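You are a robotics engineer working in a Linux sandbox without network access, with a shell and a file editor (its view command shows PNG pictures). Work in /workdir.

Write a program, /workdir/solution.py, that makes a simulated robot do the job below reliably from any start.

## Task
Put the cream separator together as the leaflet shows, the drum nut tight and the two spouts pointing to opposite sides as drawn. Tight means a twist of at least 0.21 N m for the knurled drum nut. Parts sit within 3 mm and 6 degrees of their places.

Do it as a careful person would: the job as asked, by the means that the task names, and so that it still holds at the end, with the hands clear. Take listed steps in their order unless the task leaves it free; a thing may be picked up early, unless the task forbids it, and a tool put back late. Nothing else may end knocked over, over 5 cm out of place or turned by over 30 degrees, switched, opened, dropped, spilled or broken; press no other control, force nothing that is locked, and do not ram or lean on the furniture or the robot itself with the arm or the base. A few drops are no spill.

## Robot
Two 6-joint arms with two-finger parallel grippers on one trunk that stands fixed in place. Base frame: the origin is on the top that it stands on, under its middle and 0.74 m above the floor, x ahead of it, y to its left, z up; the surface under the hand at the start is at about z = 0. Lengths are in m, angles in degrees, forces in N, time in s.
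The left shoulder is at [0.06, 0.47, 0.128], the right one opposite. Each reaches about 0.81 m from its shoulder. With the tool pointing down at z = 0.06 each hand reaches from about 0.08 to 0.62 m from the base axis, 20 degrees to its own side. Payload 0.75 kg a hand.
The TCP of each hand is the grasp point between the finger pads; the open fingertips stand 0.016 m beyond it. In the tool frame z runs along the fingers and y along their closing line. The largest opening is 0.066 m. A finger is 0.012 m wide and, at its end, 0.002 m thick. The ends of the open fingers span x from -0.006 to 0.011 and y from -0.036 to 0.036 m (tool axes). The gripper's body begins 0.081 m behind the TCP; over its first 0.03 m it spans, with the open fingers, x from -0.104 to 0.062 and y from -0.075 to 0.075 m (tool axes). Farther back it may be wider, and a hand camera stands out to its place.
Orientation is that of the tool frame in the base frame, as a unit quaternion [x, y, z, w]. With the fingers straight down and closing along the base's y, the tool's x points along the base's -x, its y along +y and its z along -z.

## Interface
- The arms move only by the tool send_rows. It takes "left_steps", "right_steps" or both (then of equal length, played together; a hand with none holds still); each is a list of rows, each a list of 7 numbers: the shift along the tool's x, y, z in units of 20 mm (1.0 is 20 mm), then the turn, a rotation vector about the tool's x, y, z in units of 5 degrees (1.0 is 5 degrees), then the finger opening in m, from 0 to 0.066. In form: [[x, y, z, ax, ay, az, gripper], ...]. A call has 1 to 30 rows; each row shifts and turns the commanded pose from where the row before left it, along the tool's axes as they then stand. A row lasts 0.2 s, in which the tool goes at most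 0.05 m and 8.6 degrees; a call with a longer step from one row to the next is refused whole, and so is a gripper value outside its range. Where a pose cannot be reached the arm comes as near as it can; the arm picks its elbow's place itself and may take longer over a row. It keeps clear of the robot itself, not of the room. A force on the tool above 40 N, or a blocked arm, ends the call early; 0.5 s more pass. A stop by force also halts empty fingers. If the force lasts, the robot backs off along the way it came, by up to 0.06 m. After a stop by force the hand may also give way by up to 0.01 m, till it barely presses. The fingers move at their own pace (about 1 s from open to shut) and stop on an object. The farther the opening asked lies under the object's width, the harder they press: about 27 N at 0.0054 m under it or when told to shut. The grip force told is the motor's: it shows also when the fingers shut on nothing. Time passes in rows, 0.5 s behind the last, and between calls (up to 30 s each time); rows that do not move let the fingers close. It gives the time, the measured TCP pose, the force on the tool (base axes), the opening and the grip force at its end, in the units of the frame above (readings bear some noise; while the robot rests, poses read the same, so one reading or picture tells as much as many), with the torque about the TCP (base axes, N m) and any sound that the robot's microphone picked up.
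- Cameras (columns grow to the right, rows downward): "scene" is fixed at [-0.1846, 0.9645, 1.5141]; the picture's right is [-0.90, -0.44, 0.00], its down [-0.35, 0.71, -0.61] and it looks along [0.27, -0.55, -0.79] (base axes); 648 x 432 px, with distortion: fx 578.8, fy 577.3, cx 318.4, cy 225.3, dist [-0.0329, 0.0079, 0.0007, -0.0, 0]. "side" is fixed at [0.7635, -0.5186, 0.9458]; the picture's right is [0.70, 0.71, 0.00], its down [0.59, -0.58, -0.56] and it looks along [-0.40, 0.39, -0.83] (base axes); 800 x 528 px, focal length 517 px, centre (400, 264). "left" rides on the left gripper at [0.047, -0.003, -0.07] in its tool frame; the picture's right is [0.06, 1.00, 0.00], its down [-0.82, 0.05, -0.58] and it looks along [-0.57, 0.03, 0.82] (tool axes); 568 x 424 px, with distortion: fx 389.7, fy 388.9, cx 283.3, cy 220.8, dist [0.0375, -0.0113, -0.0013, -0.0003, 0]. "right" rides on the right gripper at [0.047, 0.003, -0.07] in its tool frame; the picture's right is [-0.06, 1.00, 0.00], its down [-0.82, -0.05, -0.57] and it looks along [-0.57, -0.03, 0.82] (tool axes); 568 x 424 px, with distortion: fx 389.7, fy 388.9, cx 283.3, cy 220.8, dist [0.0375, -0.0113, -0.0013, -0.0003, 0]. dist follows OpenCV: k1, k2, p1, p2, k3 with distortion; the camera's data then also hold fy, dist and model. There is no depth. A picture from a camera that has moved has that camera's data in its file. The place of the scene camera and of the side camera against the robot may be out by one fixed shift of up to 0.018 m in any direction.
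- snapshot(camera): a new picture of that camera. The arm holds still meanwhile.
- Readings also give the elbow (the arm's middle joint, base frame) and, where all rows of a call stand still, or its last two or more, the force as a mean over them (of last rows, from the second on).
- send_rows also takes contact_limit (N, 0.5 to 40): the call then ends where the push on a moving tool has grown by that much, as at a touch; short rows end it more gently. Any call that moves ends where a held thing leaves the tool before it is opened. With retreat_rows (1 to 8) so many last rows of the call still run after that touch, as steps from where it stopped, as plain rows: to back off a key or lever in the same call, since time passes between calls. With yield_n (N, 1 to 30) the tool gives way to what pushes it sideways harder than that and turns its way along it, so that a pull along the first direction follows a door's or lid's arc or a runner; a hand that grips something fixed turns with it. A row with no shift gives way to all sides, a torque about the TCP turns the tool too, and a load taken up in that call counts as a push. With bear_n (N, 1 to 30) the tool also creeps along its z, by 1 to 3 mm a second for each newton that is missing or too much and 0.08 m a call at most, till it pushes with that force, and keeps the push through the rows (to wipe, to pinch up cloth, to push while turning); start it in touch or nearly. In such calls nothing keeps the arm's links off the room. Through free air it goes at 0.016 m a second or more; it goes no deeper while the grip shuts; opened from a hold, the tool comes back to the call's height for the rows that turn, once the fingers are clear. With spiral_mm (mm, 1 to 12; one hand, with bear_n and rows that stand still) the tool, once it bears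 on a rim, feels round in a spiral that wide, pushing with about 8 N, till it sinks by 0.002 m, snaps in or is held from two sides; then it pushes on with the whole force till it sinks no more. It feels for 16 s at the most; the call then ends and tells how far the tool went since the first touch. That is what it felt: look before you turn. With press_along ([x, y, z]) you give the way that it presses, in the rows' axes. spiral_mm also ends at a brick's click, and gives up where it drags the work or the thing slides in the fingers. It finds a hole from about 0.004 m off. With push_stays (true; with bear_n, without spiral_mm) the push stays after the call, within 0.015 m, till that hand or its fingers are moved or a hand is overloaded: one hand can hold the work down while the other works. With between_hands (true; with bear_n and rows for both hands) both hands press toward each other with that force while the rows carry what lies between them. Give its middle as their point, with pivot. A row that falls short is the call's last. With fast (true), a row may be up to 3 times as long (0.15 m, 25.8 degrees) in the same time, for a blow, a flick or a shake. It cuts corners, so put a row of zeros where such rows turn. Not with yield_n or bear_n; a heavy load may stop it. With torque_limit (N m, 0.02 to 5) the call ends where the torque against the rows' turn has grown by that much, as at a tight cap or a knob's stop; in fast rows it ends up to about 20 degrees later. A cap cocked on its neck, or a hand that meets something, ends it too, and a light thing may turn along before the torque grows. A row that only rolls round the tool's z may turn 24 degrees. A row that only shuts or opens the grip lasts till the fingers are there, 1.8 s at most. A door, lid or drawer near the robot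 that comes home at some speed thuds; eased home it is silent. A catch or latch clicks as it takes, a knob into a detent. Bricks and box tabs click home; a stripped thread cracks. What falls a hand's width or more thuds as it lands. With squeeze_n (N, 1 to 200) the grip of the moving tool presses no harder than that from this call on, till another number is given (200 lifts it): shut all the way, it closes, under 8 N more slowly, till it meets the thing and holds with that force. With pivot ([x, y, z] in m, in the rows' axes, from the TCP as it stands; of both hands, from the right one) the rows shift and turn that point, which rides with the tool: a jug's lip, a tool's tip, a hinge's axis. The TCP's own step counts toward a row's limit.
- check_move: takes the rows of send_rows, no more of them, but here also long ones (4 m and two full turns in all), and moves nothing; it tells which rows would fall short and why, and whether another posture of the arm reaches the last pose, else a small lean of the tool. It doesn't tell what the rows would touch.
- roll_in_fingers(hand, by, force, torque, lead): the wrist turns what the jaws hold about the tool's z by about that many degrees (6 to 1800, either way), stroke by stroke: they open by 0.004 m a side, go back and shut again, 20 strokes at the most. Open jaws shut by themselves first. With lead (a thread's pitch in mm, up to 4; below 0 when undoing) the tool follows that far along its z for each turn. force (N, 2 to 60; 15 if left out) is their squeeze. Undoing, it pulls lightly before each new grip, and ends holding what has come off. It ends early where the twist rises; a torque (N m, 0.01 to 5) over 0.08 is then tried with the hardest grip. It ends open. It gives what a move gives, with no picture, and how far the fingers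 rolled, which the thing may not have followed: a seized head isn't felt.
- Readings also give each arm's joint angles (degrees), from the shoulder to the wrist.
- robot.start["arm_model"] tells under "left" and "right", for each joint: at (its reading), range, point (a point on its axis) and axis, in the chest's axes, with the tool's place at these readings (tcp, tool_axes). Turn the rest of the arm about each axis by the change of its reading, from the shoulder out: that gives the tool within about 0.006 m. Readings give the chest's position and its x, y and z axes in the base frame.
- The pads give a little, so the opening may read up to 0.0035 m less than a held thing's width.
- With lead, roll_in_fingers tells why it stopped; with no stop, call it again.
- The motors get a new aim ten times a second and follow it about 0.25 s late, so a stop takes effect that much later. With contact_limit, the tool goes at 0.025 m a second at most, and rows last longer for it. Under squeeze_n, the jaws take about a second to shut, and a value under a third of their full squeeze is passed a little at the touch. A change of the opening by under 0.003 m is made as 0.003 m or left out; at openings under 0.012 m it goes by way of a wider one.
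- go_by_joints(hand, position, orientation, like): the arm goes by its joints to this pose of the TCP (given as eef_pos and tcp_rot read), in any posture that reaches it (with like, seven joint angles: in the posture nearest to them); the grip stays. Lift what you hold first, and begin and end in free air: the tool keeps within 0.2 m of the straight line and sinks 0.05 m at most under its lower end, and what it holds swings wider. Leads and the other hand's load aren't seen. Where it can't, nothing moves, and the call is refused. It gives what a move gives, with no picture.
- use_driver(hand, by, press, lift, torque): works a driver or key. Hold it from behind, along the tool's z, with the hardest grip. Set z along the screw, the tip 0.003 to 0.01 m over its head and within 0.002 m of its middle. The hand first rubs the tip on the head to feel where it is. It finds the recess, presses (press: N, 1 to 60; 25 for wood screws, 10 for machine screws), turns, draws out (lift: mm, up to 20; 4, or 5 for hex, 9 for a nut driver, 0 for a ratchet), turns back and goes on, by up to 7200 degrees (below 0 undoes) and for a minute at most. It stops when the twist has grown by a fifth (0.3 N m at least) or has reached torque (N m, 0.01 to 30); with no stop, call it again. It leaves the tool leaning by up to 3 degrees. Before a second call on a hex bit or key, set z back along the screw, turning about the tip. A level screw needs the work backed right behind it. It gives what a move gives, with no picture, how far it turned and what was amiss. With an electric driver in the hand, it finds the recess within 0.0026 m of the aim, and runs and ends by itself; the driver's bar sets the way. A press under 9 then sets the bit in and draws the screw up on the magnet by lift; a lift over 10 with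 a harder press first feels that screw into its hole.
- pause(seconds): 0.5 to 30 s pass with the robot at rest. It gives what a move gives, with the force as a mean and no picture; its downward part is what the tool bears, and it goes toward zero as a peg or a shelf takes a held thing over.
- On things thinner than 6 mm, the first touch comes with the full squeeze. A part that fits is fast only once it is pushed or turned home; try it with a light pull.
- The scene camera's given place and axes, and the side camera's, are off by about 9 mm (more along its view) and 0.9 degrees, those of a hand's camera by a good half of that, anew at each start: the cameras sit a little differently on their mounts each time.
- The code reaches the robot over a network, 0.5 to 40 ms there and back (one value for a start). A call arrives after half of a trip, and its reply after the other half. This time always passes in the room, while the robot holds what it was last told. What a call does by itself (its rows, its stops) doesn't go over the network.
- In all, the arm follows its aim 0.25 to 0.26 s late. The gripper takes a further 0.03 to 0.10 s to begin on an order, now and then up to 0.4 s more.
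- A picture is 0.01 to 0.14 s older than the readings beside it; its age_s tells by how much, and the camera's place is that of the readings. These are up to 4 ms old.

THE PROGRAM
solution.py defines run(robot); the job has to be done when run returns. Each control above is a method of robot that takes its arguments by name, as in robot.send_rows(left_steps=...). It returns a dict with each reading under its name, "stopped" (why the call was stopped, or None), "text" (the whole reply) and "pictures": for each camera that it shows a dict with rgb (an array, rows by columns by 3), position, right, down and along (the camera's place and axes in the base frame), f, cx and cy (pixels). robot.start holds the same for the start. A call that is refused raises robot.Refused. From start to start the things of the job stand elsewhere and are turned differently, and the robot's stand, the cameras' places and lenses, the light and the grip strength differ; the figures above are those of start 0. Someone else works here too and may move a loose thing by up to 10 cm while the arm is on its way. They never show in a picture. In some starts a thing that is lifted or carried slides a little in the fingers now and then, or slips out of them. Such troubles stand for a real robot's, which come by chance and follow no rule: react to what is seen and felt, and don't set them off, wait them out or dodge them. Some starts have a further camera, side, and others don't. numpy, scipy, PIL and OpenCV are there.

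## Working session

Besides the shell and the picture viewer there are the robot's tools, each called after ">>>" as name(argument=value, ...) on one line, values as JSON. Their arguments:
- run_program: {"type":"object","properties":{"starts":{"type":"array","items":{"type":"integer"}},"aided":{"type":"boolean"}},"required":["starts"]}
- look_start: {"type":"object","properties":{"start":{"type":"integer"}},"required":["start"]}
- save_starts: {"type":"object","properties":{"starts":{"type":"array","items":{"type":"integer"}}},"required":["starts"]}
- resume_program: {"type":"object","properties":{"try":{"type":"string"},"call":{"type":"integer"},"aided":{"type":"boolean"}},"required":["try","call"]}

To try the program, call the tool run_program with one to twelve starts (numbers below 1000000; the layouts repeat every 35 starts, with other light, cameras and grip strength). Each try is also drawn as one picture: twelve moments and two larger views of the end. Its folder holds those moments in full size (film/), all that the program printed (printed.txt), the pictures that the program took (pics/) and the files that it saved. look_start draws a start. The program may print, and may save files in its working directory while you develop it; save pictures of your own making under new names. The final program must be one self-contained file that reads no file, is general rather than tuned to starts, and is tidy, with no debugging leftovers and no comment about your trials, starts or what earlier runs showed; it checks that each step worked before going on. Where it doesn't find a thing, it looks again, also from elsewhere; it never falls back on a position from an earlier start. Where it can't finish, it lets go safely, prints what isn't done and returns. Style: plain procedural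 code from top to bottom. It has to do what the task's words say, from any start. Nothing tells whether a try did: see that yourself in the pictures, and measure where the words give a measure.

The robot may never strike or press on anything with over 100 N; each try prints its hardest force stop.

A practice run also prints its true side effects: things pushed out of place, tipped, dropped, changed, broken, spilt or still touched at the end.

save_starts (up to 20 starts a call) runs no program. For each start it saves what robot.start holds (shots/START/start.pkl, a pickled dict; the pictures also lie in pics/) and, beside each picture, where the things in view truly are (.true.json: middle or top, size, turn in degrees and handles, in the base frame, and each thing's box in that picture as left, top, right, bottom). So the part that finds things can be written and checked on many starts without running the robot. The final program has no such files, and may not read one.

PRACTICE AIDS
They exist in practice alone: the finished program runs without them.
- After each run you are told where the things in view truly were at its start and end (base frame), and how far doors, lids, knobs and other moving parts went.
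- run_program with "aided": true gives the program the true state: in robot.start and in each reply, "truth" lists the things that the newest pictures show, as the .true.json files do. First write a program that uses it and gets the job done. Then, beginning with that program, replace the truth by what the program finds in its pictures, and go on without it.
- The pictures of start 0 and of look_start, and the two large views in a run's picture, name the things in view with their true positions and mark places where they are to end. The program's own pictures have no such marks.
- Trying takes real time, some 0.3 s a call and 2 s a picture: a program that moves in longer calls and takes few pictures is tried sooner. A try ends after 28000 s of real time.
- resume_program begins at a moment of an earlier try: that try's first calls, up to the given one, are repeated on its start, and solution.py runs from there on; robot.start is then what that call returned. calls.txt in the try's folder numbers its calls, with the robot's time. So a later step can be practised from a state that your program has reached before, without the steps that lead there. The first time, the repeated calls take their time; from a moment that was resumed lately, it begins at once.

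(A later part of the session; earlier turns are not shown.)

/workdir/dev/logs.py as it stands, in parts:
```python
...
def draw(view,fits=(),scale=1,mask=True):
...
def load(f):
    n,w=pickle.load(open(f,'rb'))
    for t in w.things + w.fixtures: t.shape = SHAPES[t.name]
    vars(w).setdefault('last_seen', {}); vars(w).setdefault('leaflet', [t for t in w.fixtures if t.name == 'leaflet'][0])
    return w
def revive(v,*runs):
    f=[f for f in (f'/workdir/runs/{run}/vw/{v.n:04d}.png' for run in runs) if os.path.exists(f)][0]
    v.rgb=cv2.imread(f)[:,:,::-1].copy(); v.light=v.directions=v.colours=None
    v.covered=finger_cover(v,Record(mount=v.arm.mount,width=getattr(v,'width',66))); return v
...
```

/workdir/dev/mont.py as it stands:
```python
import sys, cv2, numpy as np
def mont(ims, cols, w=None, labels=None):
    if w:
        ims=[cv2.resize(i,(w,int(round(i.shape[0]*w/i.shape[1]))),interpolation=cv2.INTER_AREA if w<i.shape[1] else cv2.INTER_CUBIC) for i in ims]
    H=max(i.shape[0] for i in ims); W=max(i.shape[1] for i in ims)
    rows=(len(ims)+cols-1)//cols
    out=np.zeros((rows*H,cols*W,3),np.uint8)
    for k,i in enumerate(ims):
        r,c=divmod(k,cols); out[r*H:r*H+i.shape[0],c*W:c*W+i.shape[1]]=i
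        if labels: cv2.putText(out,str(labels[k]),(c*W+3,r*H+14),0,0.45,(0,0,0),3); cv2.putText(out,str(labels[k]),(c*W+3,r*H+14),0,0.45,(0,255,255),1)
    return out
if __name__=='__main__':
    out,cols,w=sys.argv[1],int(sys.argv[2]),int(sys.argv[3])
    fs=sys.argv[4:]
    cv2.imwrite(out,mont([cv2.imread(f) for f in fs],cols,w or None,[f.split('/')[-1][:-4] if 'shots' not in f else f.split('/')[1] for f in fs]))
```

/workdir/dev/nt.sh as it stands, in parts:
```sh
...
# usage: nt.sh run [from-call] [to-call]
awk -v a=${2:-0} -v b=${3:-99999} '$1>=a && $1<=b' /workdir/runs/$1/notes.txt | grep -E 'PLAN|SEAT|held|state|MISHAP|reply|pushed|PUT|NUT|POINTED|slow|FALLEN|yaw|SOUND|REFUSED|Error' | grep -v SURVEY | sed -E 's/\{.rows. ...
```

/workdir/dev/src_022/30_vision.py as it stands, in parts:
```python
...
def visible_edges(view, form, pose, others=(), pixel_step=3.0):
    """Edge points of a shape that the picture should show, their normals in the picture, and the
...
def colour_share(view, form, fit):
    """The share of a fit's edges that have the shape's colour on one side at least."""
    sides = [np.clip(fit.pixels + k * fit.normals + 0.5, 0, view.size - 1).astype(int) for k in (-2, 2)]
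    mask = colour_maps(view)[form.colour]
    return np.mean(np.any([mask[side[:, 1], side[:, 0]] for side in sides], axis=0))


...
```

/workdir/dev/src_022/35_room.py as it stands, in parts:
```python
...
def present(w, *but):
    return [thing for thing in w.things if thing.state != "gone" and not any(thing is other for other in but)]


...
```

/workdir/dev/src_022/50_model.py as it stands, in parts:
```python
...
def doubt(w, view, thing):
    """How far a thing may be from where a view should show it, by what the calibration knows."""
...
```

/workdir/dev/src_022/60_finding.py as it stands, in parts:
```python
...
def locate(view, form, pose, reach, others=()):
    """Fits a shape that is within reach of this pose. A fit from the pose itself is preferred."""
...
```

View /workdir/dev/v/a.png

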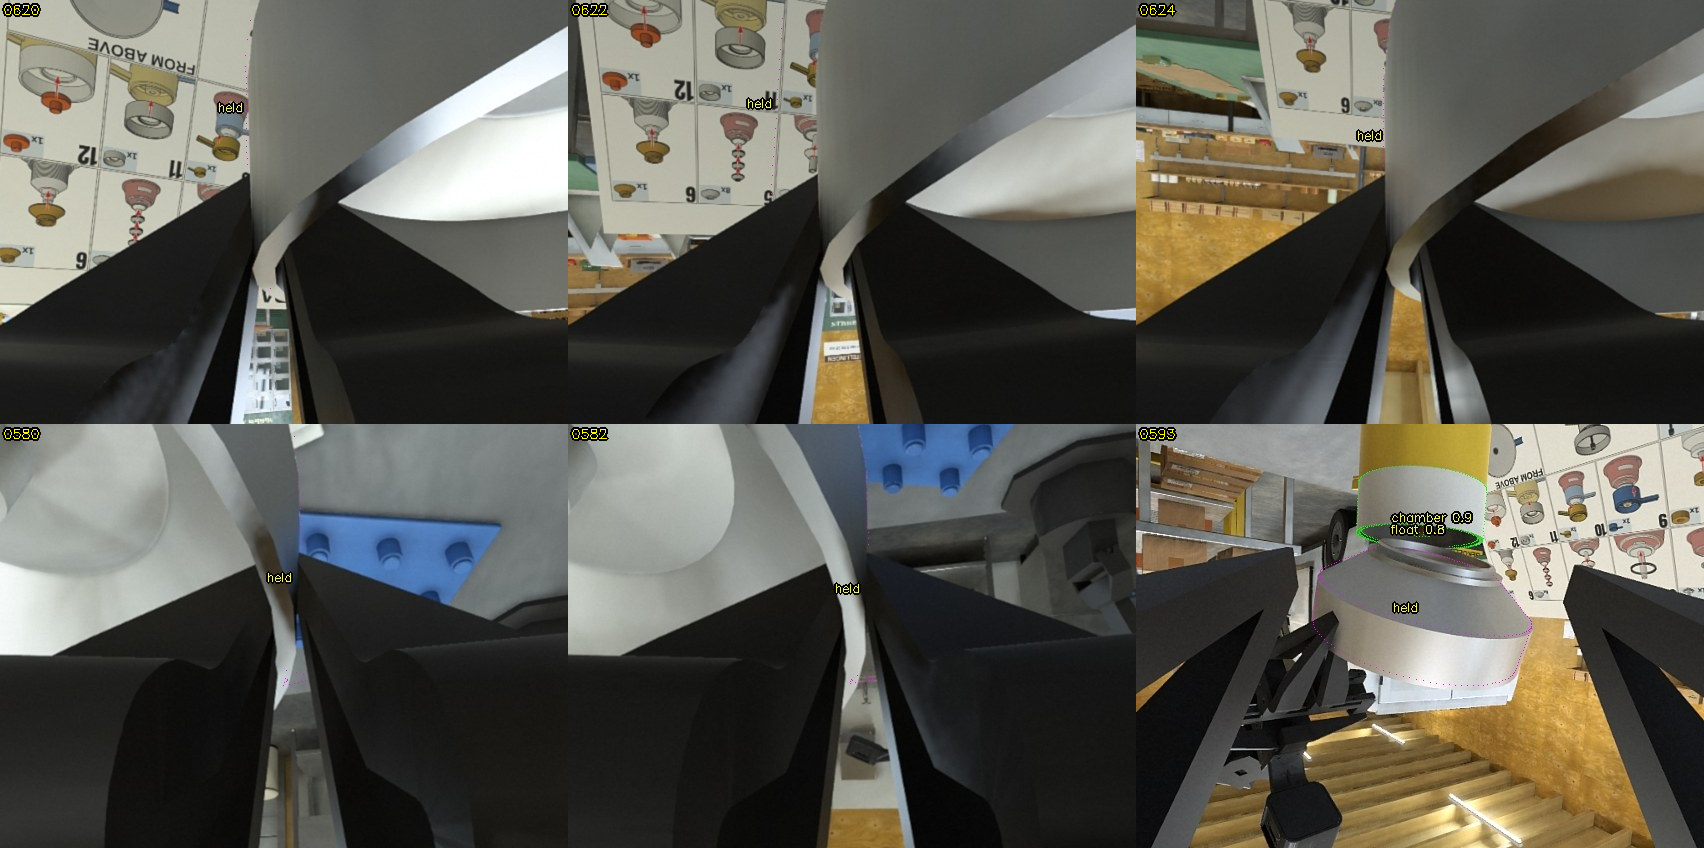

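```bash
cd /workdir; for r in runs/02[02]_start*; do grep -B3 -A2 "state press 'bear_n': 5\|state press {'rows': 2" $r/notes.txt | grep -E 'state|reply' | sed -E "s/\{.rows.: [0-9], //; s/ +/ /g; s/ M \[.*\] w/ w/; s/^/${r##*/} /; s/reply send_rows stopped in row 2 //; s/; the comm.*//" | cut -c1-150; done | head -70; R=runs/022_start38/ov; python dev/mont.py dev/v/a.png 3 568 $R/0171.jpg $R/0179.jpg $R/0181.jpg $R/0198.jpg $R/0200.jpg $R/0225.jpg
```

```text
022_start27 104 204 state lower 6.2 [ 0.21 1.21 64.55] yaw 3.75 lean [-0.62 -0.54] F [6.4, 8.1, 5.1] w 19.1
022_start27 105 205 state press 'bear_n': 2} [ 0.31 1.39 64.44] yaw 3.74 lean [-0.68 -0.65] F [7.0, 7.2, 5.8] w 19.1
022_start27 106 213 (right hand): it sank and bears again, or is held from two sides
022_start27 106 213 state press 'bear_n': 5, 'spiral_mm': 3} [3.29 4.69 1.84] yaw 3.77 lean [-1.95 -1.96] F [1.2, 2.1, 3.1] w 19.1
022_start27 107 215 state lower 3.3 [3.81 5.33 2.2 ] yaw 3.82 lean [-0.24 -0.51] F [-6.2, -7.0, 8.9] w 19.1
022_start29 292 539 state lower 7.0 [ 0.93 -2.19 10.05] yaw 2.81 lean [-0.14 0.62] F [3.1, -5.1, 10.8] w 26.6
022_start29 293 540 state press 'bear_n': 2} [ 0.76 -1.52 9.55] yaw 2.82 lean [-0.01 0.39] F [-4.0, 4.4, 2.5] w 26.6
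022_start29 294 545 (left hand): it sank and bears again, or is held from two sides
022_start29 294 545 state press 'bear_n': 5, 'spiral_mm': 3} [ 3.29 -3.88 1.54] yaw 2.85 lean [-0.38 0.91] F [2.8, -4.2, 2.5] w 26.6
022_start29 295 547 state lower 3.0 [ 2.35 -5.96 8.84] yaw 2.66 lean [-0.47 0.98] F [0.6, -0.2, 2.6] w 26.6
022_start29 296 548 state press 'bear_n': 2} [ 2.28 -6.31 1.97] yaw 2.57 lean [-0.72 1.34] F [1.8, 0.1, 6.0] w 26.5
022_start32 135 258 state lower 7.0 [ 0.55 -1.1 36.8 ] yaw 2.83 lean [-0. 0.43] F [1.5, -2.6, 7.5] w 49.9
022_start32 136 259 state press 'bear_n': 2} [ 0.55 -1.01 36.7 ] yaw 2.83 lean [0. 0.41] F [-0.6, 1.4, 5.2] w 49.9
022_start32 137 264 (left hand): it sank and bears again, or is held from two sides
022_start32 137 264 state press 'bear_n': 5, 'spiral_mm': 3} [ 1.77 -0.7 7.04] yaw 3.01 lean [-0.14 0.05] F [-3.1, 3.2, -0.3] w 49.9
022_start32 276 520 state lower 6.9 [ 0.74 -1.56 15.73] yaw 32.77 lean [-0.14 0.38] F [2.0, -4.3, 6.4] w 49.9
022_start32 277 522 state press 'bear_n': 2} [ 0.79 -1.43 15.33] yaw 32.81 lean [-0.04 0.38] F [0.2, -1.5, 5.4] w 49.9
022_start32 278 539 state press 'bear_n': 5, 'spiral_mm': 3} [ 2.69 -3.53 8.1 ] yaw 32.74 lean [-0.59 1.4 ] F [-0.9, -0.6, 8.3] w 48.4
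022_start32 350 673 state lower 2.2 [ 0.66 -0.42 4.87] yaw 2.67 lean [0.27 0.05] F [-0.3, 0.8, 2.5] w 35.5
022_start32 351 674 state lower 6.4 [ 2.34 -2.76 4.05] yaw 2.7 lean [-0.14 0.71] F [1.8, -3.9, 9.6] w 35.5
022_start32 352 676 state press 'bear_n': 2} [ 1.49 -1.67 3.77] yaw 2.71 lean [0.1 0.44] F [-4.1, 5.0, 2.8] w 35.5
022_start32 353 693 state press 'bear_n': 5, 'spiral_mm': 3} [ 2.36 -3.58 3.54] yaw 1.78 lean [-0.57 1.78] F [2.7, -6.3, 12.0] w 35.5
022_start34 298 538 state lower 6.8 [ 1.06 -2.57 9.35] yaw -20.4 lean [-0.24 0.76] F [1.8, -5.2, 13.3] w 26.1
022_start34 299 540 state press 'bear_n': 2} [0.53 0.21 7.1 ] yaw -20.36 lean [ 0.1 -0.04] F [-1.2, 1.6, 1.7] w 26.1
022_start34 300 557 state press 'bear_n': 5, 'spiral_mm': 3} [ 1.34 -0.48 -0.2 ] yaw -20.32 lean [-0.09 0.78] F [2.0, -4.4, 6.4] w 26.4
022_start37 138 270 state lower 6.1 [ 0.34 -0.31 35.72] yaw -22.06 lean [0.08 0.46] F [3.1, -5.1, 6.0] w 49.7
022_start37 139 272 state press 'bear_n': 2} [ 0.31 -0.22 35.61] yaw -22.1 lean [0.09 0.42] F [-1.9, 2.1, 2.2] w 49.7
022_start37 140 291 state press 'bear_n': 5, 'spiral_mm': 3} [ 1.35 -2.09 4.4 ] yaw -22.96 lean [-0.63 0.86] F [8.1, -11.9, 11.6] w 49.3
022_start38 109 205 state lower 6.8 [ 1.83 -0.06 62.94] yaw 23.08 lean [-0.16 0.4 ] F [1.7, -3.7, -0.4] w 19.3
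022_start38 110 207 state press 'bear_n': 2} [ 2. -0.31 62.81] yaw 23.11 lean [-0.37 0.7 ] F [5.5, -8.8, 6.4] w 19.3
022_start38 111 215 (left hand): it sank and bears again, or is held from two sides
022_start38 111 215 state press 'bear_n': 5, 'spiral_mm': 3} [ 4.46 -4.18 0.18] yaw 23.3 lean [-1.42 2.03] F [-0.4, 0.1, 1.7] w 19.3
022_start38 112 216 state lower 1.7 [ 5.33 -5.68 -0. ] yaw 23.55 lean [-0.22 -0.09] F [-7.1, 10.2, 8.2] w 19.3
022_start38 188 349 state lower 7.1 [-0.01 -0.43 30.01] yaw -36.51 lean [-0.13 0.1 ] F [0.9, -1.6, 4.3] w 50.1
022_start38 189 351 state press 'bear_n': 2} [ 0.28 -0.42 29.66] yaw -36.5 lean [-0.16 0.12] F [0.4, -0.7, 3.2] w 50.1
022_start38 190 355 (left hand): the held thing left the tool
022_start38 190 355 state press 'bear_n': 5, 'spiral_mm': 3} [-0.11 -1.12 18.51] yaw -36.44 lean [-0.16 0.37] F [-2.7, 2.0, -1.2] w 38.4
022_start38 191 356 state lower 5.5 [-1.32 -1.55 19.19] yaw -36.48 lean [-0.03 0.14] F [-5.7, 6.1, -3.1] w 37.2
022_start38 192 358 state press 'bear_n': 2} [-0.13 -5.1 18.04] yaw -36.39 lean [-0.46 1.15] F [-1.0, 0.4, 4.7] w 36.1
022_start38 193 375 state press 'bear_n': 5, 'spiral_mm': 3} [-1.08 -3.44 15.51] yaw -32.74 lean [-1.49 0.94] F [7.0, -6.8, 10.1] w 35.8
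022_start38 232 493 state lower 8.0 [ 1.07 -2.15 32.04] yaw 8.41 lean [-0.46 0.81] F [3.7, -5.3, 14.3] w 50.1
022_start38 233 495 state press 'bear_n': 2} [-1.05 0.63 32.41] yaw 8.29 lean [0.12 0.01] F [-4.0, 4.4, 1.1] w 50.1
022_start38 234 502 (left hand): the held thing left the tool
022_start38 234 502 state press 'bear_n': 5, 'spiral_mm': 3} [ 8.53 9.7 32.03] yaw 8.29 lean [-0.15 0.01] F [1.4, -1.6, 6.6] w 41.4
022_start38 262 572 state lower 6.4 [-0.96 -0.37 30.57] yaw -66.76 lean [-0.05 0.41] F [6.3, -11.3, 2.8] w 50.1
022_start38 263 574 state press 'bear_n': 2} [-0.02 -1.63 30.01] yaw -66.75 lean [-0.37 0.91] F [4.3, -9.1, 5.5] w 50.1
022_start38 264 580 (left hand): the held thing left the tool
022_start38 264 580 state press 'bear_n': 5, 'spiral_mm': 3} [ 3.89 -1.83 25.84] yaw -66.99 lean [-2.11 1.65] F [0.6, 1.6, 3.4] w 42.3
022_start38 265 581 state lower 6.3 [ 4.3 -2.82 29.06] yaw -66.88 lean [-0.7 0.59] F [-5.6, 7.4, 11.5] w 37.5
022_start38 266 582 state press 'bear_n': 2} [ 3.93 -2.23 29.28] yaw -67.01 lean [-0.25 -0. ] F [-4.0, 8.5, 5.7] w 37.5
022_start38 267 599 state press 'bear_n': 5, 'spiral_mm': 3} [ 5.33 -2.66 32.93] yaw -67.43 lean [-0.64 -0.43] F [5.1, -1.2, 15.1] w 33.6
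022_start39 151 281 state lower 7.6 [ 0.86 -1.32 32.59] yaw -41.65 lean [-0.15 0.56] F [2.3, -3.4, 5.7] w 49.9
022_start39 152 283 state press 'bear_n': 2} [ 0.9 -1.08 32.08] yaw -41.72 lean [-0.17 0.48] F [-1.2, 0.9, 4.5] w 49.9
022_start39 153 298 (left hand): it sank and bears again, or is held from two sides
022_start39 153 298 state press 'bear_n': 5, 'spiral_mm': 3} [1.06 0.37 3.25] yaw -42.75 lean [-0.65 0.94] F [-2.5, 2.2, -1.1] w 49.9
022_start40 273 501 state lower 7.1 [ 0.64 -0.68 14.75] yaw -57.09 lean [-0.35 0.35] F [1.4, -2.5, 6.6] w 50.2
022_start40 274 503 state press 'bear_n': 2} [ 0.84 -0.57 14.35] yaw -57.09 lean [-0.38 0.37] F [1.0, -1.1, 5.2] w 50.2
022_start40 275 506 (left hand): it sank and bears again, or is held from two sides
022_start40 275 506 state press 'bear_n': 5, 'spiral_mm': 3} [ 0.57 -0.78 -0.66] yaw -57.2 lean [-0.45 0.49] F [-4.5, 6.0, -2.3] w 50.2
```

View /workdir/dev/v/a.png

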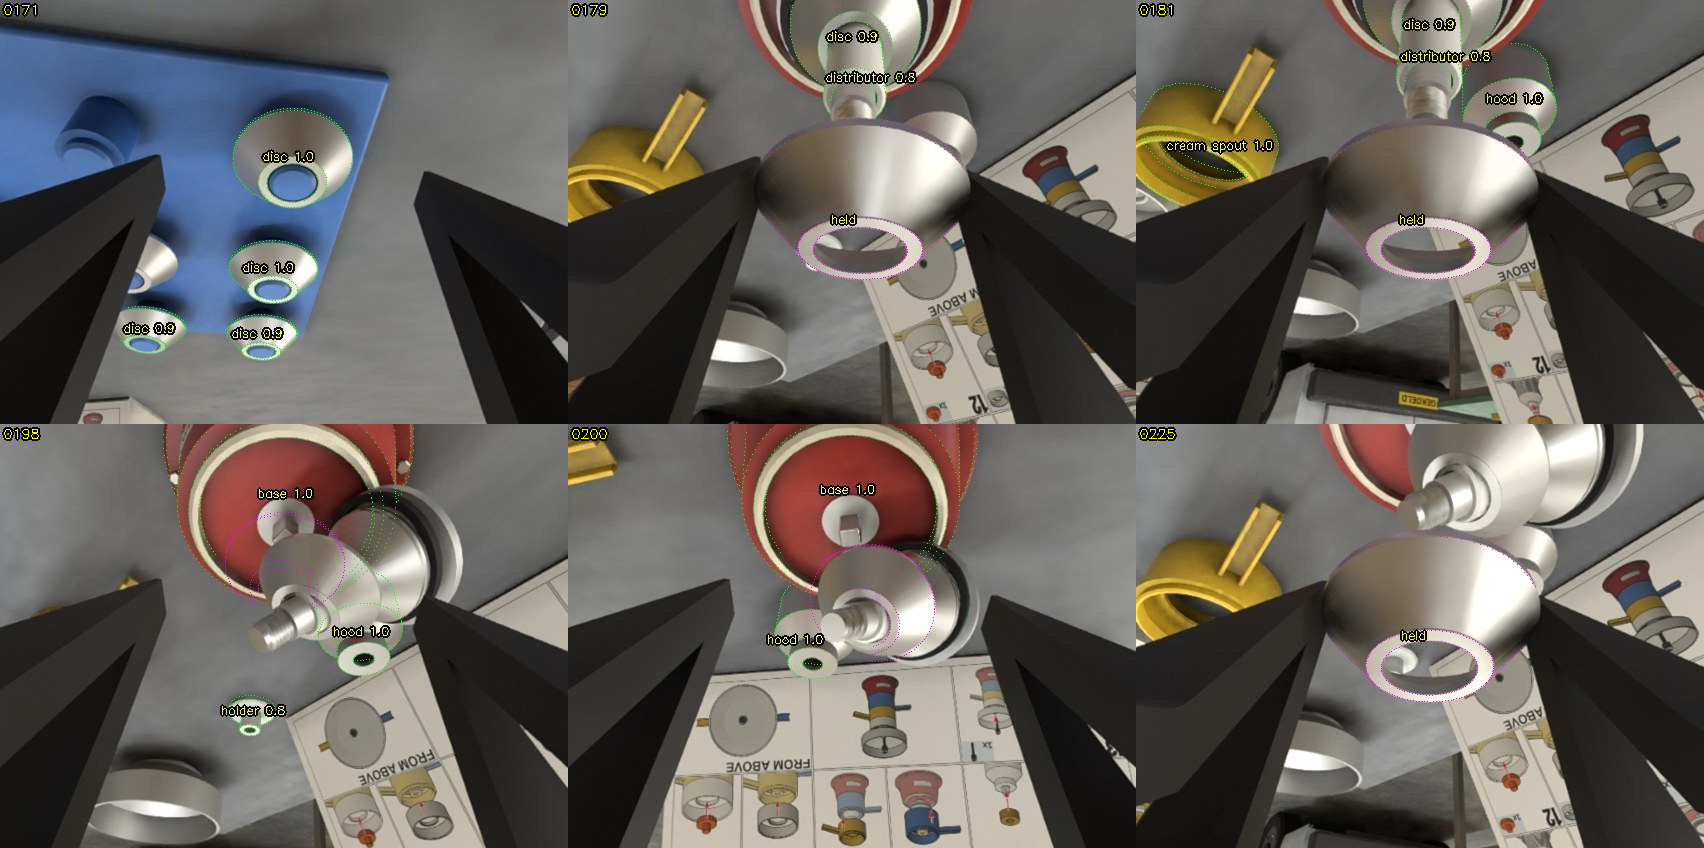

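```bash
cd /workdir; python - <<'E'
import sys,os,glob,pickle,re
import numpy as np
for s in (29,33,27):
    r=f'runs/022_start{s}'; L=pickle.load(open(r+'/log.pkl','rb')); T={l['n']:l['r'].get('t') for l in L if l['r']}
    fs=sorted(glob.glob(r+'/vw/*.png')); prev=None; out=[]
    for f in fs:
        n=int(f[-8:-4]); m=os.path.getmtime(f); t=T.get(n) or T.get(n-1)
        if prev and 275<n<540: out.append(f'{n}:{t-prev[0]:.0f}s/{m-prev[1]:.0f}')
        prev=(t,m)
    print(s,' '.join(out)); print()
L=pickle.load(open('runs/022_start29/log.pkl','rb')); p=None
for l in L:
    if 360<=l['n']<=373 or 478<=l['n']<=502:
        a=l['args']; print(l['n'],l['name'],len(a.get('left_steps',a.get('right_steps',[]))),round((l['r'].get('t') or 0)-(p or 0),1),end=' | ')
    p=l['r'].get('t') or p
E
grep -h 'PLAN nut' runs/022_*/notes.txt | cut -c1-140; grep -h NUT runs/022_start{29,33,34,37,39,40,32,31}/notes.txt | awk '$4<1.5 {printf "%s/%s/%s ", $4,$5,$7} $4>9.7{print ""}'
```

```text
29 278:10s/67 280:4s/13 282:2s/6 287:9s/41 289:2s/9 301:21s/571 303:4s/17 305:2s/10 311:11s/60 321:16s/200 324:8s/25 326:4s/13 328:2s/7 336:15s/59 348:24s/206 357:17s/220 364:13s/227 370:11s/211 376:11s/220 382:11s/212 388:11s/269 394:11s/181 400:11s/228 406:11s/287 412:11s/245 418:11s/206 424:11s/236 430:11s/248 436:11s/219 442:11s/240 448:11s/253 454:11s/201 460:11s/223 466:11s/235 472:11s/226 491:26s/880 501:12s/453 504:7s/30 506:2s/9 512:13s/66 514:4s/25 521:16s/84 523:5s/22 525:2s/10 532:13s/60 534:4s/22

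33 276:13s/51 278:4s/11 280:2s/5 288:17s/61 295:12s/64 297:4s/15 299:2s/7 306:13s/49 314:12s/133 317:8s/28 319:3s/9 321:2s/6 326:8s/38 339:23s/300 341:4s/16 343:2s/8 349:11s/54 359:20s/234 366:12s/192 372:10s/167 378:10s/167 384:10s/182 390:10s/151 396:11s/183 402:10s/174 408:10s/191 414:10s/215 420:10s/193 426:10s/207 432:10s/243 438:10s/238 444:10s/190 450:10s/180 456:10s/217 462:10s/234 468:10s/242 474:10s/231 480:10s/236 499:25s/876 509:12s/365 512:8s/33 514:2s/10 522:14s/60 524:2s/12 526:2s/10 528:5s/20 530:2s/9 539:19s/95

27 277:14s/145 279:4s/13 281:2s/8 286:9s/39 288:2s/9 299:18s/244 301:3s/14 303:2s/8 309:11s/54 318:15s/155 320:5s/22 322:2s/8 327:10s/50 337:22s/310 344:13s/326 350:11s/362 356:11s/351 362:11s/413 368:11s/329 374:10s/457 380:10s/325 386:10s/344 392:10s/274 398:10s/306 404:10s/346 410:11s/267 416:11s/340 422:11s/372 428:10s/346 434:10s/351 440:11s/282 446:10s/486 452:10s/414 471:25s/1449

360 send_rows 1 1.8 | 361 go_by_joints 0 0.7 | 362 send_rows 16 3.7 | 363 send_rows 7 2.0 | 364 snapshot 0 -670.3 | 365 send_rows 1 1.3 | 366 send_rows 16 3.8 | 367 send_rows 1 1.5 | 368 go_by_joints 0 0.8 | 369 send_rows 16 3.7 | 370 snapshot 0 -681.4 | 371 send_rows 1 1.4 | 372 send_rows 16 3.7 | 373 send_rows 1 1.4 | 478 send_rows 4 1.4 | 479 send_rows 4 1.3 | 480 send_rows 4 1.4 | 481 send_rows 4 1.3 | 482 send_rows 4 1.3 | 483 send_rows 4 1.3 | 484 send_rows 4 1.4 | 485 send_rows 4 1.3 | 486 send_rows 4 1.3 | 487 send_rows 4 1.4 | 488 send_rows 1 1.3 | 489 go_by_joints 0 0.8 | 490 send_rows 16 3.7 | 491 snapshot 0 -894.6 | 492 send_rows 1 1.3 | 493 send_rows 4 1.3 | 494 send_rows 4 1.4 | 495 send_rows 4 1.3 | 496 send_rows 4 1.4 | 497 send_rows 4 1.3 | 498 send_rows 1 1.4 | 499 go_by_joints 0 0.7 | 500 send_rows 9 2.3 | 501 snapshot 0 -907.0 | 502 send_rows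 7 2.2 | 318 588 PLAN nut standing [415.  30.   0.] lean 0 ('left', '', 'tilt', 49, 'place', -57, 'cost', 14.8) cpu 0.4
321 587 PLAN nut standing [201. 200.   0.] lean 0 ('right', '', 'tilt', 35, 'place', 48, 'cost', 5.8) cpu 0.09
361 646 PLAN nut standing [132. 148.   0.] lean 0 ('left', '', 'tilt', 28, 'place', -51, 'cost', 5.3) cpu 0.27
375 730 PLAN nut standing [487.  31.   0.] lean 0 ('left', '', 'tilt', 49, 'place', -57, 'cost', 13.1) cpu 0.37
339 622 PLAN nut standing [  46. -133.    0.] lean 0 ('right', '', 'tilt', 21, 'place', 56, 'cost', 3.1) cpu 0.17
327 600 PLAN nut standing [ 161. -133.    0.] lean 0 ('right', '', 'tilt', 0, 'place', 58, 'cost', 1.5) cpu 0.45
327 610 PLAN nut standing [300. -20.   0.] lean 0 ('left', '', 'tilt', 28, 'place', -52, 'cost', 3.8) cpu 0.18
314 575 PLAN nut standing [ 357. -186.    0.] lean 0 ('right', '', 'tilt', 14, 'place', 49, 'cost', 3.2) cpu 0.24
341 615 PLAN nut standing [259.  68.   0.] lean 0 ('right', '', 'tilt', 14, 'place', 49, 'cost', 2.8) cpu 0.15


1.03/1/0.0 0.36/14/0.12 0.03/14/0.41 
1.0/1/0.0 0.4/14/0.0 -0.04/14/0.41 

1.0/1/0.01 0.39/14/0.4 1.21/1/0.0 0.68/14/0.06 0.35/14/0.0 0.02/14/0.09 -0.62/14/0.35 
1.45/1/0.0 0.89/14/0.03 0.3/14/0.33 

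1.11/1/0.07 0.86/14/0.04 0.32/14/0.41 

0.93/1/0.0 0.4/14/0.03 -0.04/14/0.25 -0.09/14/0.3 

1.41/1/0.0 0.85/14/0.0 0.83/14/0.32 
```

```bash
cd /workdir; awk '$1>=603 && $1<=620' runs/022_start32/notes.txt | cut -c1-200; awk '$1>=505 && $1<=522' runs/022_start39/notes.txt | cut -c1-200;  awk '$1>=636 && $1<=690' runs/022_start33/notes.txt | grep -vE 'view|settle' | cut -c1-150; python dev/mont.py dev/v/a.png 3 568 runs/022_start32/ov/06{09,11,13}.jpg runs/022_start39/ov/05{09,11,13}.jpg
```

```text
603 1123   state lower 3.8 [ 0.98 -0.29  0.19] yaw 90.25 lean [-0.39 -0.03] F [4.0, 4.5, 15.2] M [-0.25, 0.21, 0.03] w 6.6
604 1124   fingers (16.6,) width 16.8 force 0.1
607 1130   view 607 right play [ 0.   -0.02 -0.02  0.03 -0.01  0.01] base:0.94[-0.  -0.1 -0.4] float:0.82 hood:0.97[ 0.   0.2 -0.2] nut:0.97[ 0.  -0.2  0.3] missed []
607 1130 SEAT skim spout 0.71 65 [ 0.47  0.04 65.48] lean [-0.   -0.21] mate [0. 0.]
607 1130   yaw skim spout True 90.21 -> 92.34
607 1130 CHECKPOINT done15 cpu 97 07:10:30 MB 265
607 1130 PLAN cream spout standing [ 392. -192.    0.] lean 0 ('right', '', 'tilt', 14, 'place', 29, 'cost', 1.2) cpu 0.21
609 1133   view 609 right play [0.   0.01 0.   0.04 0.01 0.04] cream spout:0.96 float:0.89 skim spout:0.96[-0.4 -0.2  0.2] missed []
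609 1133   yaw cream spout True -84.34 -> -84.61
611 1136   view 611 right play [0. 0. 0. 0. 0. 0.]  missed []
611 1136 MISHAP the cream spout is not where it was
611 1136 CHECKPOINT mishap cpu 98 07:10:49 MB 265
612 1136   fingers (24,) width 23.8 force 0.1
613 1138 PLAN cream spout standing [ 392. -192.    0.] lean 0 ('right', '', 'tilt', 14, 'place', 29, 'cost', 1.2) cpu 0.21
615 1140   view 615 right play [-0.02 -0.01  0.    0.02  0.    0.04] base:0.37[-1.4 -3.2  1.6] cream spout:0.94 float:0.85 skim spout:0.91[-0.4 -0.2  0.1] missed []
615 1140   yaw cream spout True -84.61 -> -84.79
617 1142   view 617 right play [-0.05  0.04 -0.01  0.08 -0.07  0.12] cream spout:0.70 holder:0.82 missed []
618 1144   settle 0 first [-0.13  0.93  0.38] end [-0.13  0.93  0.38] [ 0.41  0.29 -0.18]
619 1146   fingers (0, 200) width 5.9 force 24.2
620 1147 CHECKPOINT hold15 cpu 99 07:11:31 MB 265
620 1147 CHECKPOINT end cpu 100 07:11:32 MB 265
507 908   view 507 right play [ 0.   -0.02  0.   -0.01  0.04 -0.01] base:0.99[-0.   0.1 -0.2] hood:0.98[-0.1  0.1 -0.3] nut:0.94[-0. -0.  0.] missed []
507 908 SEAT skim spout 0.71 65 [ 0.7   0.41 65.41] lean [ 0.03 -0.18] mate [0. 0.]
507 908   yaw skim spout True 90.21 -> 91.36
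507 908 CHECKPOINT done15 cpu 75 06:28:17 MB 262
507 908 PLAN cream spout standing [ 465. -280.    0.] lean 0 ('right', '', 'tilt', 14, 'place', 19, 'cost', 1.3) cpu 0.18
509 913   view 509 right play [-0.03 -0.   -0.    0.02  0.03  0.09] cream spout:0.85 float:0.91 holder:0.84 missed []
509 913   yaw cream spout True -91.96 -> -92.09
511 915   view 511 right play [-0.05 -0.    0.03 -0.04  0.05  0.02] holder:0.92 missed []
511 915 MISHAP the cream spout is not where it was
511 915 CHECKPOINT mishap cpu 76 06:29:05 MB 262
512 916   fingers (24,) width 24.7 force 0.1
513 918 PLAN cream spout standing [ 465. -280.    0.] lean 0 ('right', '', 'tilt', 14, 'place', 19, 'cost', 1.3) cpu 0.16
515 920   view 515 right play [-0.02  0.01  0.01  0.03  0.03  0.07] cream spout:0.88 float:0.96 holder:0.89 missed []
515 920   yaw cream spout True -92.09 -> -92.12
517 922   view 517 right play [-0.03  0.    0.01  0.04  0.03  0.1 ] cream spout:0.77 holder:0.81 missed []
519 926   settle 1 first [-0.15  1.11 -0.22] end [-0.9   0.05 -0.69] [-0.17  0.36  0.07]
520 927   fingers (0, 200) width 6.7 force 26.0
521 929 CHECKPOINT hold15 cpu 77 06:30:21 MB 262
636 1147   fingers (12.7,) width 12.9 force 0.0
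639 1152 SEAT bowl 0.9 203 [ -2.61  -0.6  202.94] lean [-0.   -0.03] mate [-0.75 -0.17]
639 1152 CHECKPOINT done19 cpu 99 06:36:14 MB 243
639 1152 PLAN tap standing [365. -93.   0.] lean 0 None cpu 0.57
639 1152 PLAN tap standing [365. -93.   0.] lean 0 ('right', 'ASIDE', 'tilt', -63, 'place', 0, 'cost', 18.0) cpu 2.05
641 1160 MISHAP there is no clear way
641 1160 CHECKPOINT mishap cpu 104 06:36:54 MB 243
642 1162   fingers (44,) width 44.1 force 0.0
643 1164 PLAN tap standing [361. -86.   0.] lean 0 None cpu 0.58
643 1164 PLAN tap standing [361. -86.   0.] lean 0 ('right', 'ASIDE', 'tilt', 91, 'place', 0, 'cost', 41.2) cpu 3.15
645 1171   slow way 52 13.38
653 1206   fingers (0, 200) width 20.5 force 33.2
654 1208 CHECKPOINT hold19 cpu 123 06:40:12 MB 243
656 1210   held right q 0.75 share 0.51 change [-2.55 -0.15  1.06] [ 0.06 -0.78 -0.3 ] fit-hold [ 0.1  -0.11  0.23] lean [ 0.08 -1.23] w 20.5
658 1214   state press [ 386.85 -207.61   67.21]
659 1216   fingers (36,) width 35.5 force 0.0
660 1218   PUT DOWN tap [ 390. -210.    0.]
660 1218 PLAN tap loose [ 390. -210.    0.] lean 0 ('right', '', 'tilt', 35, 'place', 56, 'cost', 3.1) cpu 0.03
668 1231   fingers (0, 200) width 20.5 force 33.0
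669 1233 CHECKPOINT hold19 cpu 125 06:41:51 MB 243
669 1233   slow way 20 3.93
671 1242   held right q 0.84 share 0.58 change [-0.76 -0.87  0.34] [ 0.63 -0.37 -0.41] fit-hold [ 0.04  0.05 -0.04] lean [-0.43  0.19] w 20.5
677 1254 CHECKPOINT entry19 cpu 129 06:43:24 MB 243
678 1256   state lower 9.1 [ 0.22  0.13 11.57] yaw 26.31 lean [-0.29  0.37] F [7.3, 10.1, 4.9] M [-0.09, 0.13, 0.01] w 20.5
679 1257   state lower 4.1 [-0.21 -0.38  8.68] yaw 26.25 lean [-0.22  0.41] F [6.1, 9.4, 6.0] M [-0.12, 0.15, 0.01] w 20.5
680 1258   state lower 2.7 [-0.11 -0.15  5.35] yaw 26.24 lean [-0.28  0.31] F [7.1, 11.0, 4.3] M [-0.07, 0.06, 0.02] w 20.5
681 1260   state lower 6.8 [-0.17  0.27 -0.15] yaw 26.44 lean [-0.44 -0.17] F [4.9, 6.4, 2.7] M [-0.16, -0.03, 0.0] w 20.5
682 1260   held right q 0.87 share 0.58 change [-0.06  0.21  0.07] [-0.07  0.04  0.05] fit-hold [ 0.02  0.09 -0.09] lean [-0.4  -0.18] w 20.5
683 1261   fingers (36,) width 35.5 force 0.0
686 1265 SEAT tap 0.92 213 [ -2.33  -0.29 213.12] lean [ 0.14 -0.21] mate [-2.55 -0.85]
686 1265 CHECKPOINT done20 cpu 130 06:44:53 MB 243
689 1274   yaw skim spout True 87.67 -> 87.88
689 1274   POINTED skim spout 87.88[ WARN:0@0.012] global loadsave.cpp:275 findDecoder imread_('runs/022_start32/ov/0613.jpg'): can't open/read file: check file path/integrity
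[ WARN:0@0.015] global loadsave.cpp:275 findDecoder imread_('runs/022_start39/ov/0513.jpg'): can't open/read file: check file path/integrity
Traceback (most recent call last):
  File "/workdir/dev/mont.py", line 15, in <module>
    cv2.imwrite(out,mont([cv2.imread(f) for f in fs],cols,w or None,[f.split('/')[-1][:-4] if 'shots' not in f else f.split('/')[1] for f in fs]))
                    ~~~~^^^^^^^^^^^^^^^^^^^^^^^^^^^^^^^^^^^^^^^^^^^^^^^^^^^^^^^^^^^^^^^^^^^^^^^^^^^^^^^^^^^^^^^^^^^^^^^^^^^^^^^^^^^^^^^^^^^^^^^^^
  File "/workdir/dev/mont.py", line 4, in mont
    ims=[cv2.resize(i,(w,int(round(i.shape[0]*w/i.shape[1]))),interpolation=cv2.INTER_AREA if w<i.shape[1] else cv2.INTER_CUBIC) for i in ims]
                                   ^^^^^^^
AttributeError: 'NoneType' object has no attribute 'shape'
```

View /workdir/dev/v/a.png

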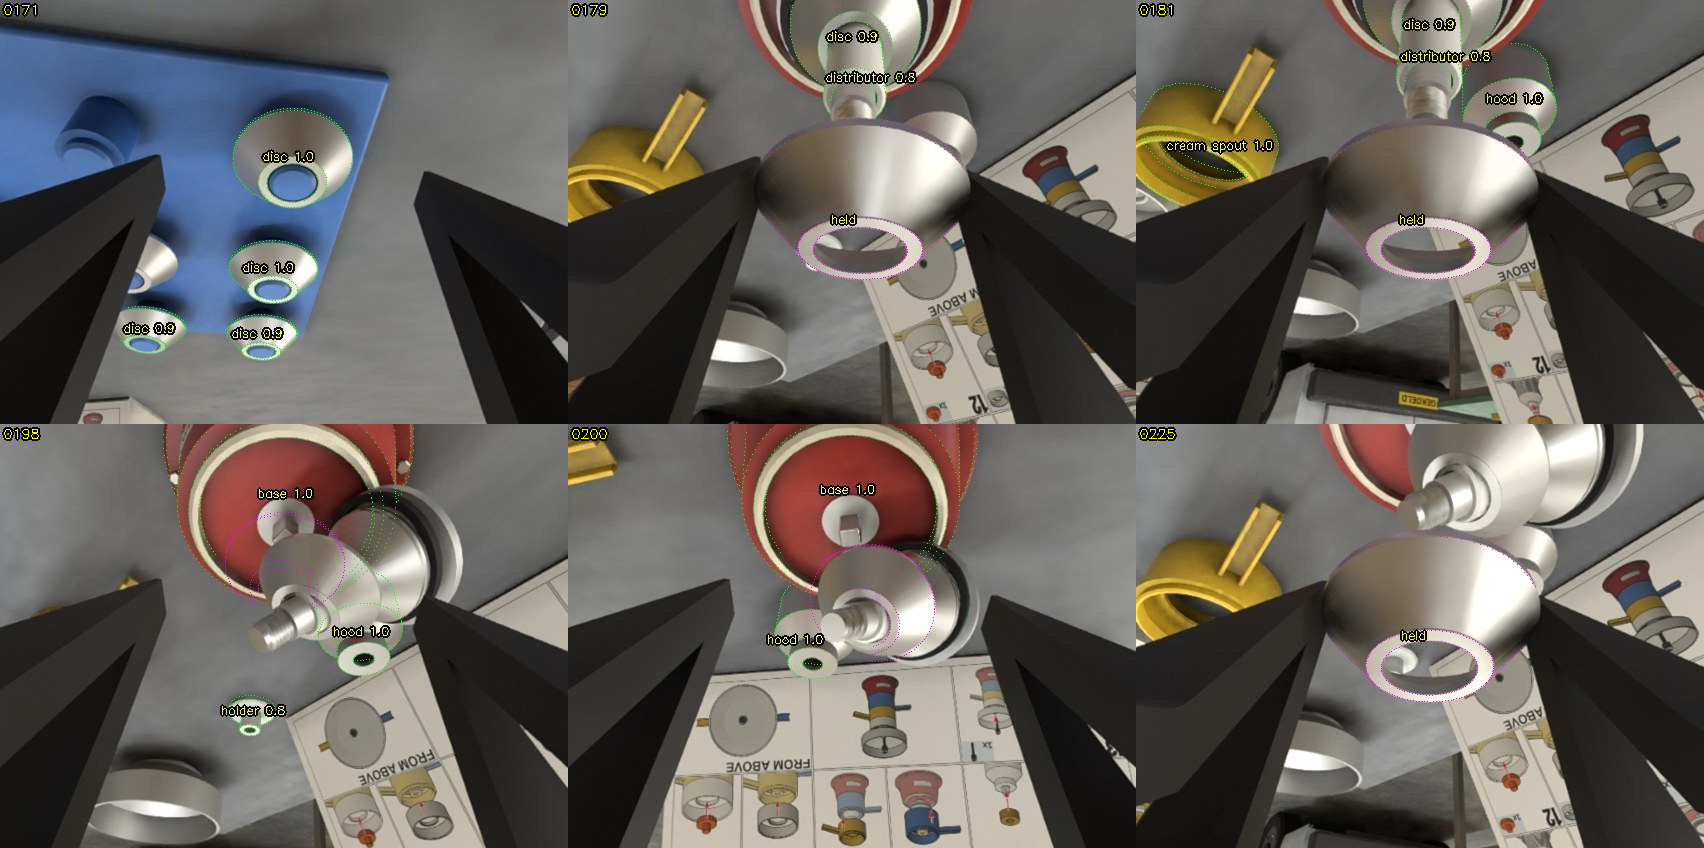

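```bash
cd /workdir; cat > dev/t10.py <<'E'
import sys; sys.path.insert(0,'/workdir/dev')
from logs import *
ims=[]
for run,n,name in (('022_start32',611,'cream spout'),('022_start32',617,'cream spout'),('022_start39',511,'cream spout')):
    f=[f for f in sorted(glob.glob(f'/workdir/runs/{run}/ck/*.pkl')) if int(os.path.basename(f)[:4])>=n][0]
    w=load(f); v=revive([v for v in w.views if v.n==n][0],run); th=[t for t in w.things if t.name==name][0]
    share=visible_edges(v,th.shape,th.pose,present(w,th))[2]; reach=doubt(w,v,th)
    fit=locate(v,th.shape,th.pose,reach,present(w,th)); print(run,n,'share',share,'reach',reach,'q',fit.quality,'col',colour_share(v,th.shape,fit),(fit.pose-th.pose)[:3,3])
    im=draw(v,[(fit.pixels,'')]); ims.append(im)
cv2.imwrite('/workdir/dev/v/a.png',np.hstack(ims))
E
python dev/t10.py
```

```text
022_start32 611 share 0.42838196286472147 reach 10.378594272373048 q 0.3322884012539185 col 0.9905956112852664 [-1.13 -1.78  2.12]
022_start32 617 share 0.4308510638297872 reach 10.368097831218696 q 0.48757763975155277 col 0.9937888198757764 [-0.33 -0.69  0.86]
022_start39 511 share 0.3311345646437995 reach 11.157842005616478 q 0.549407114624506 col 1.0 [ 0.53  0.04 -0.44]
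```

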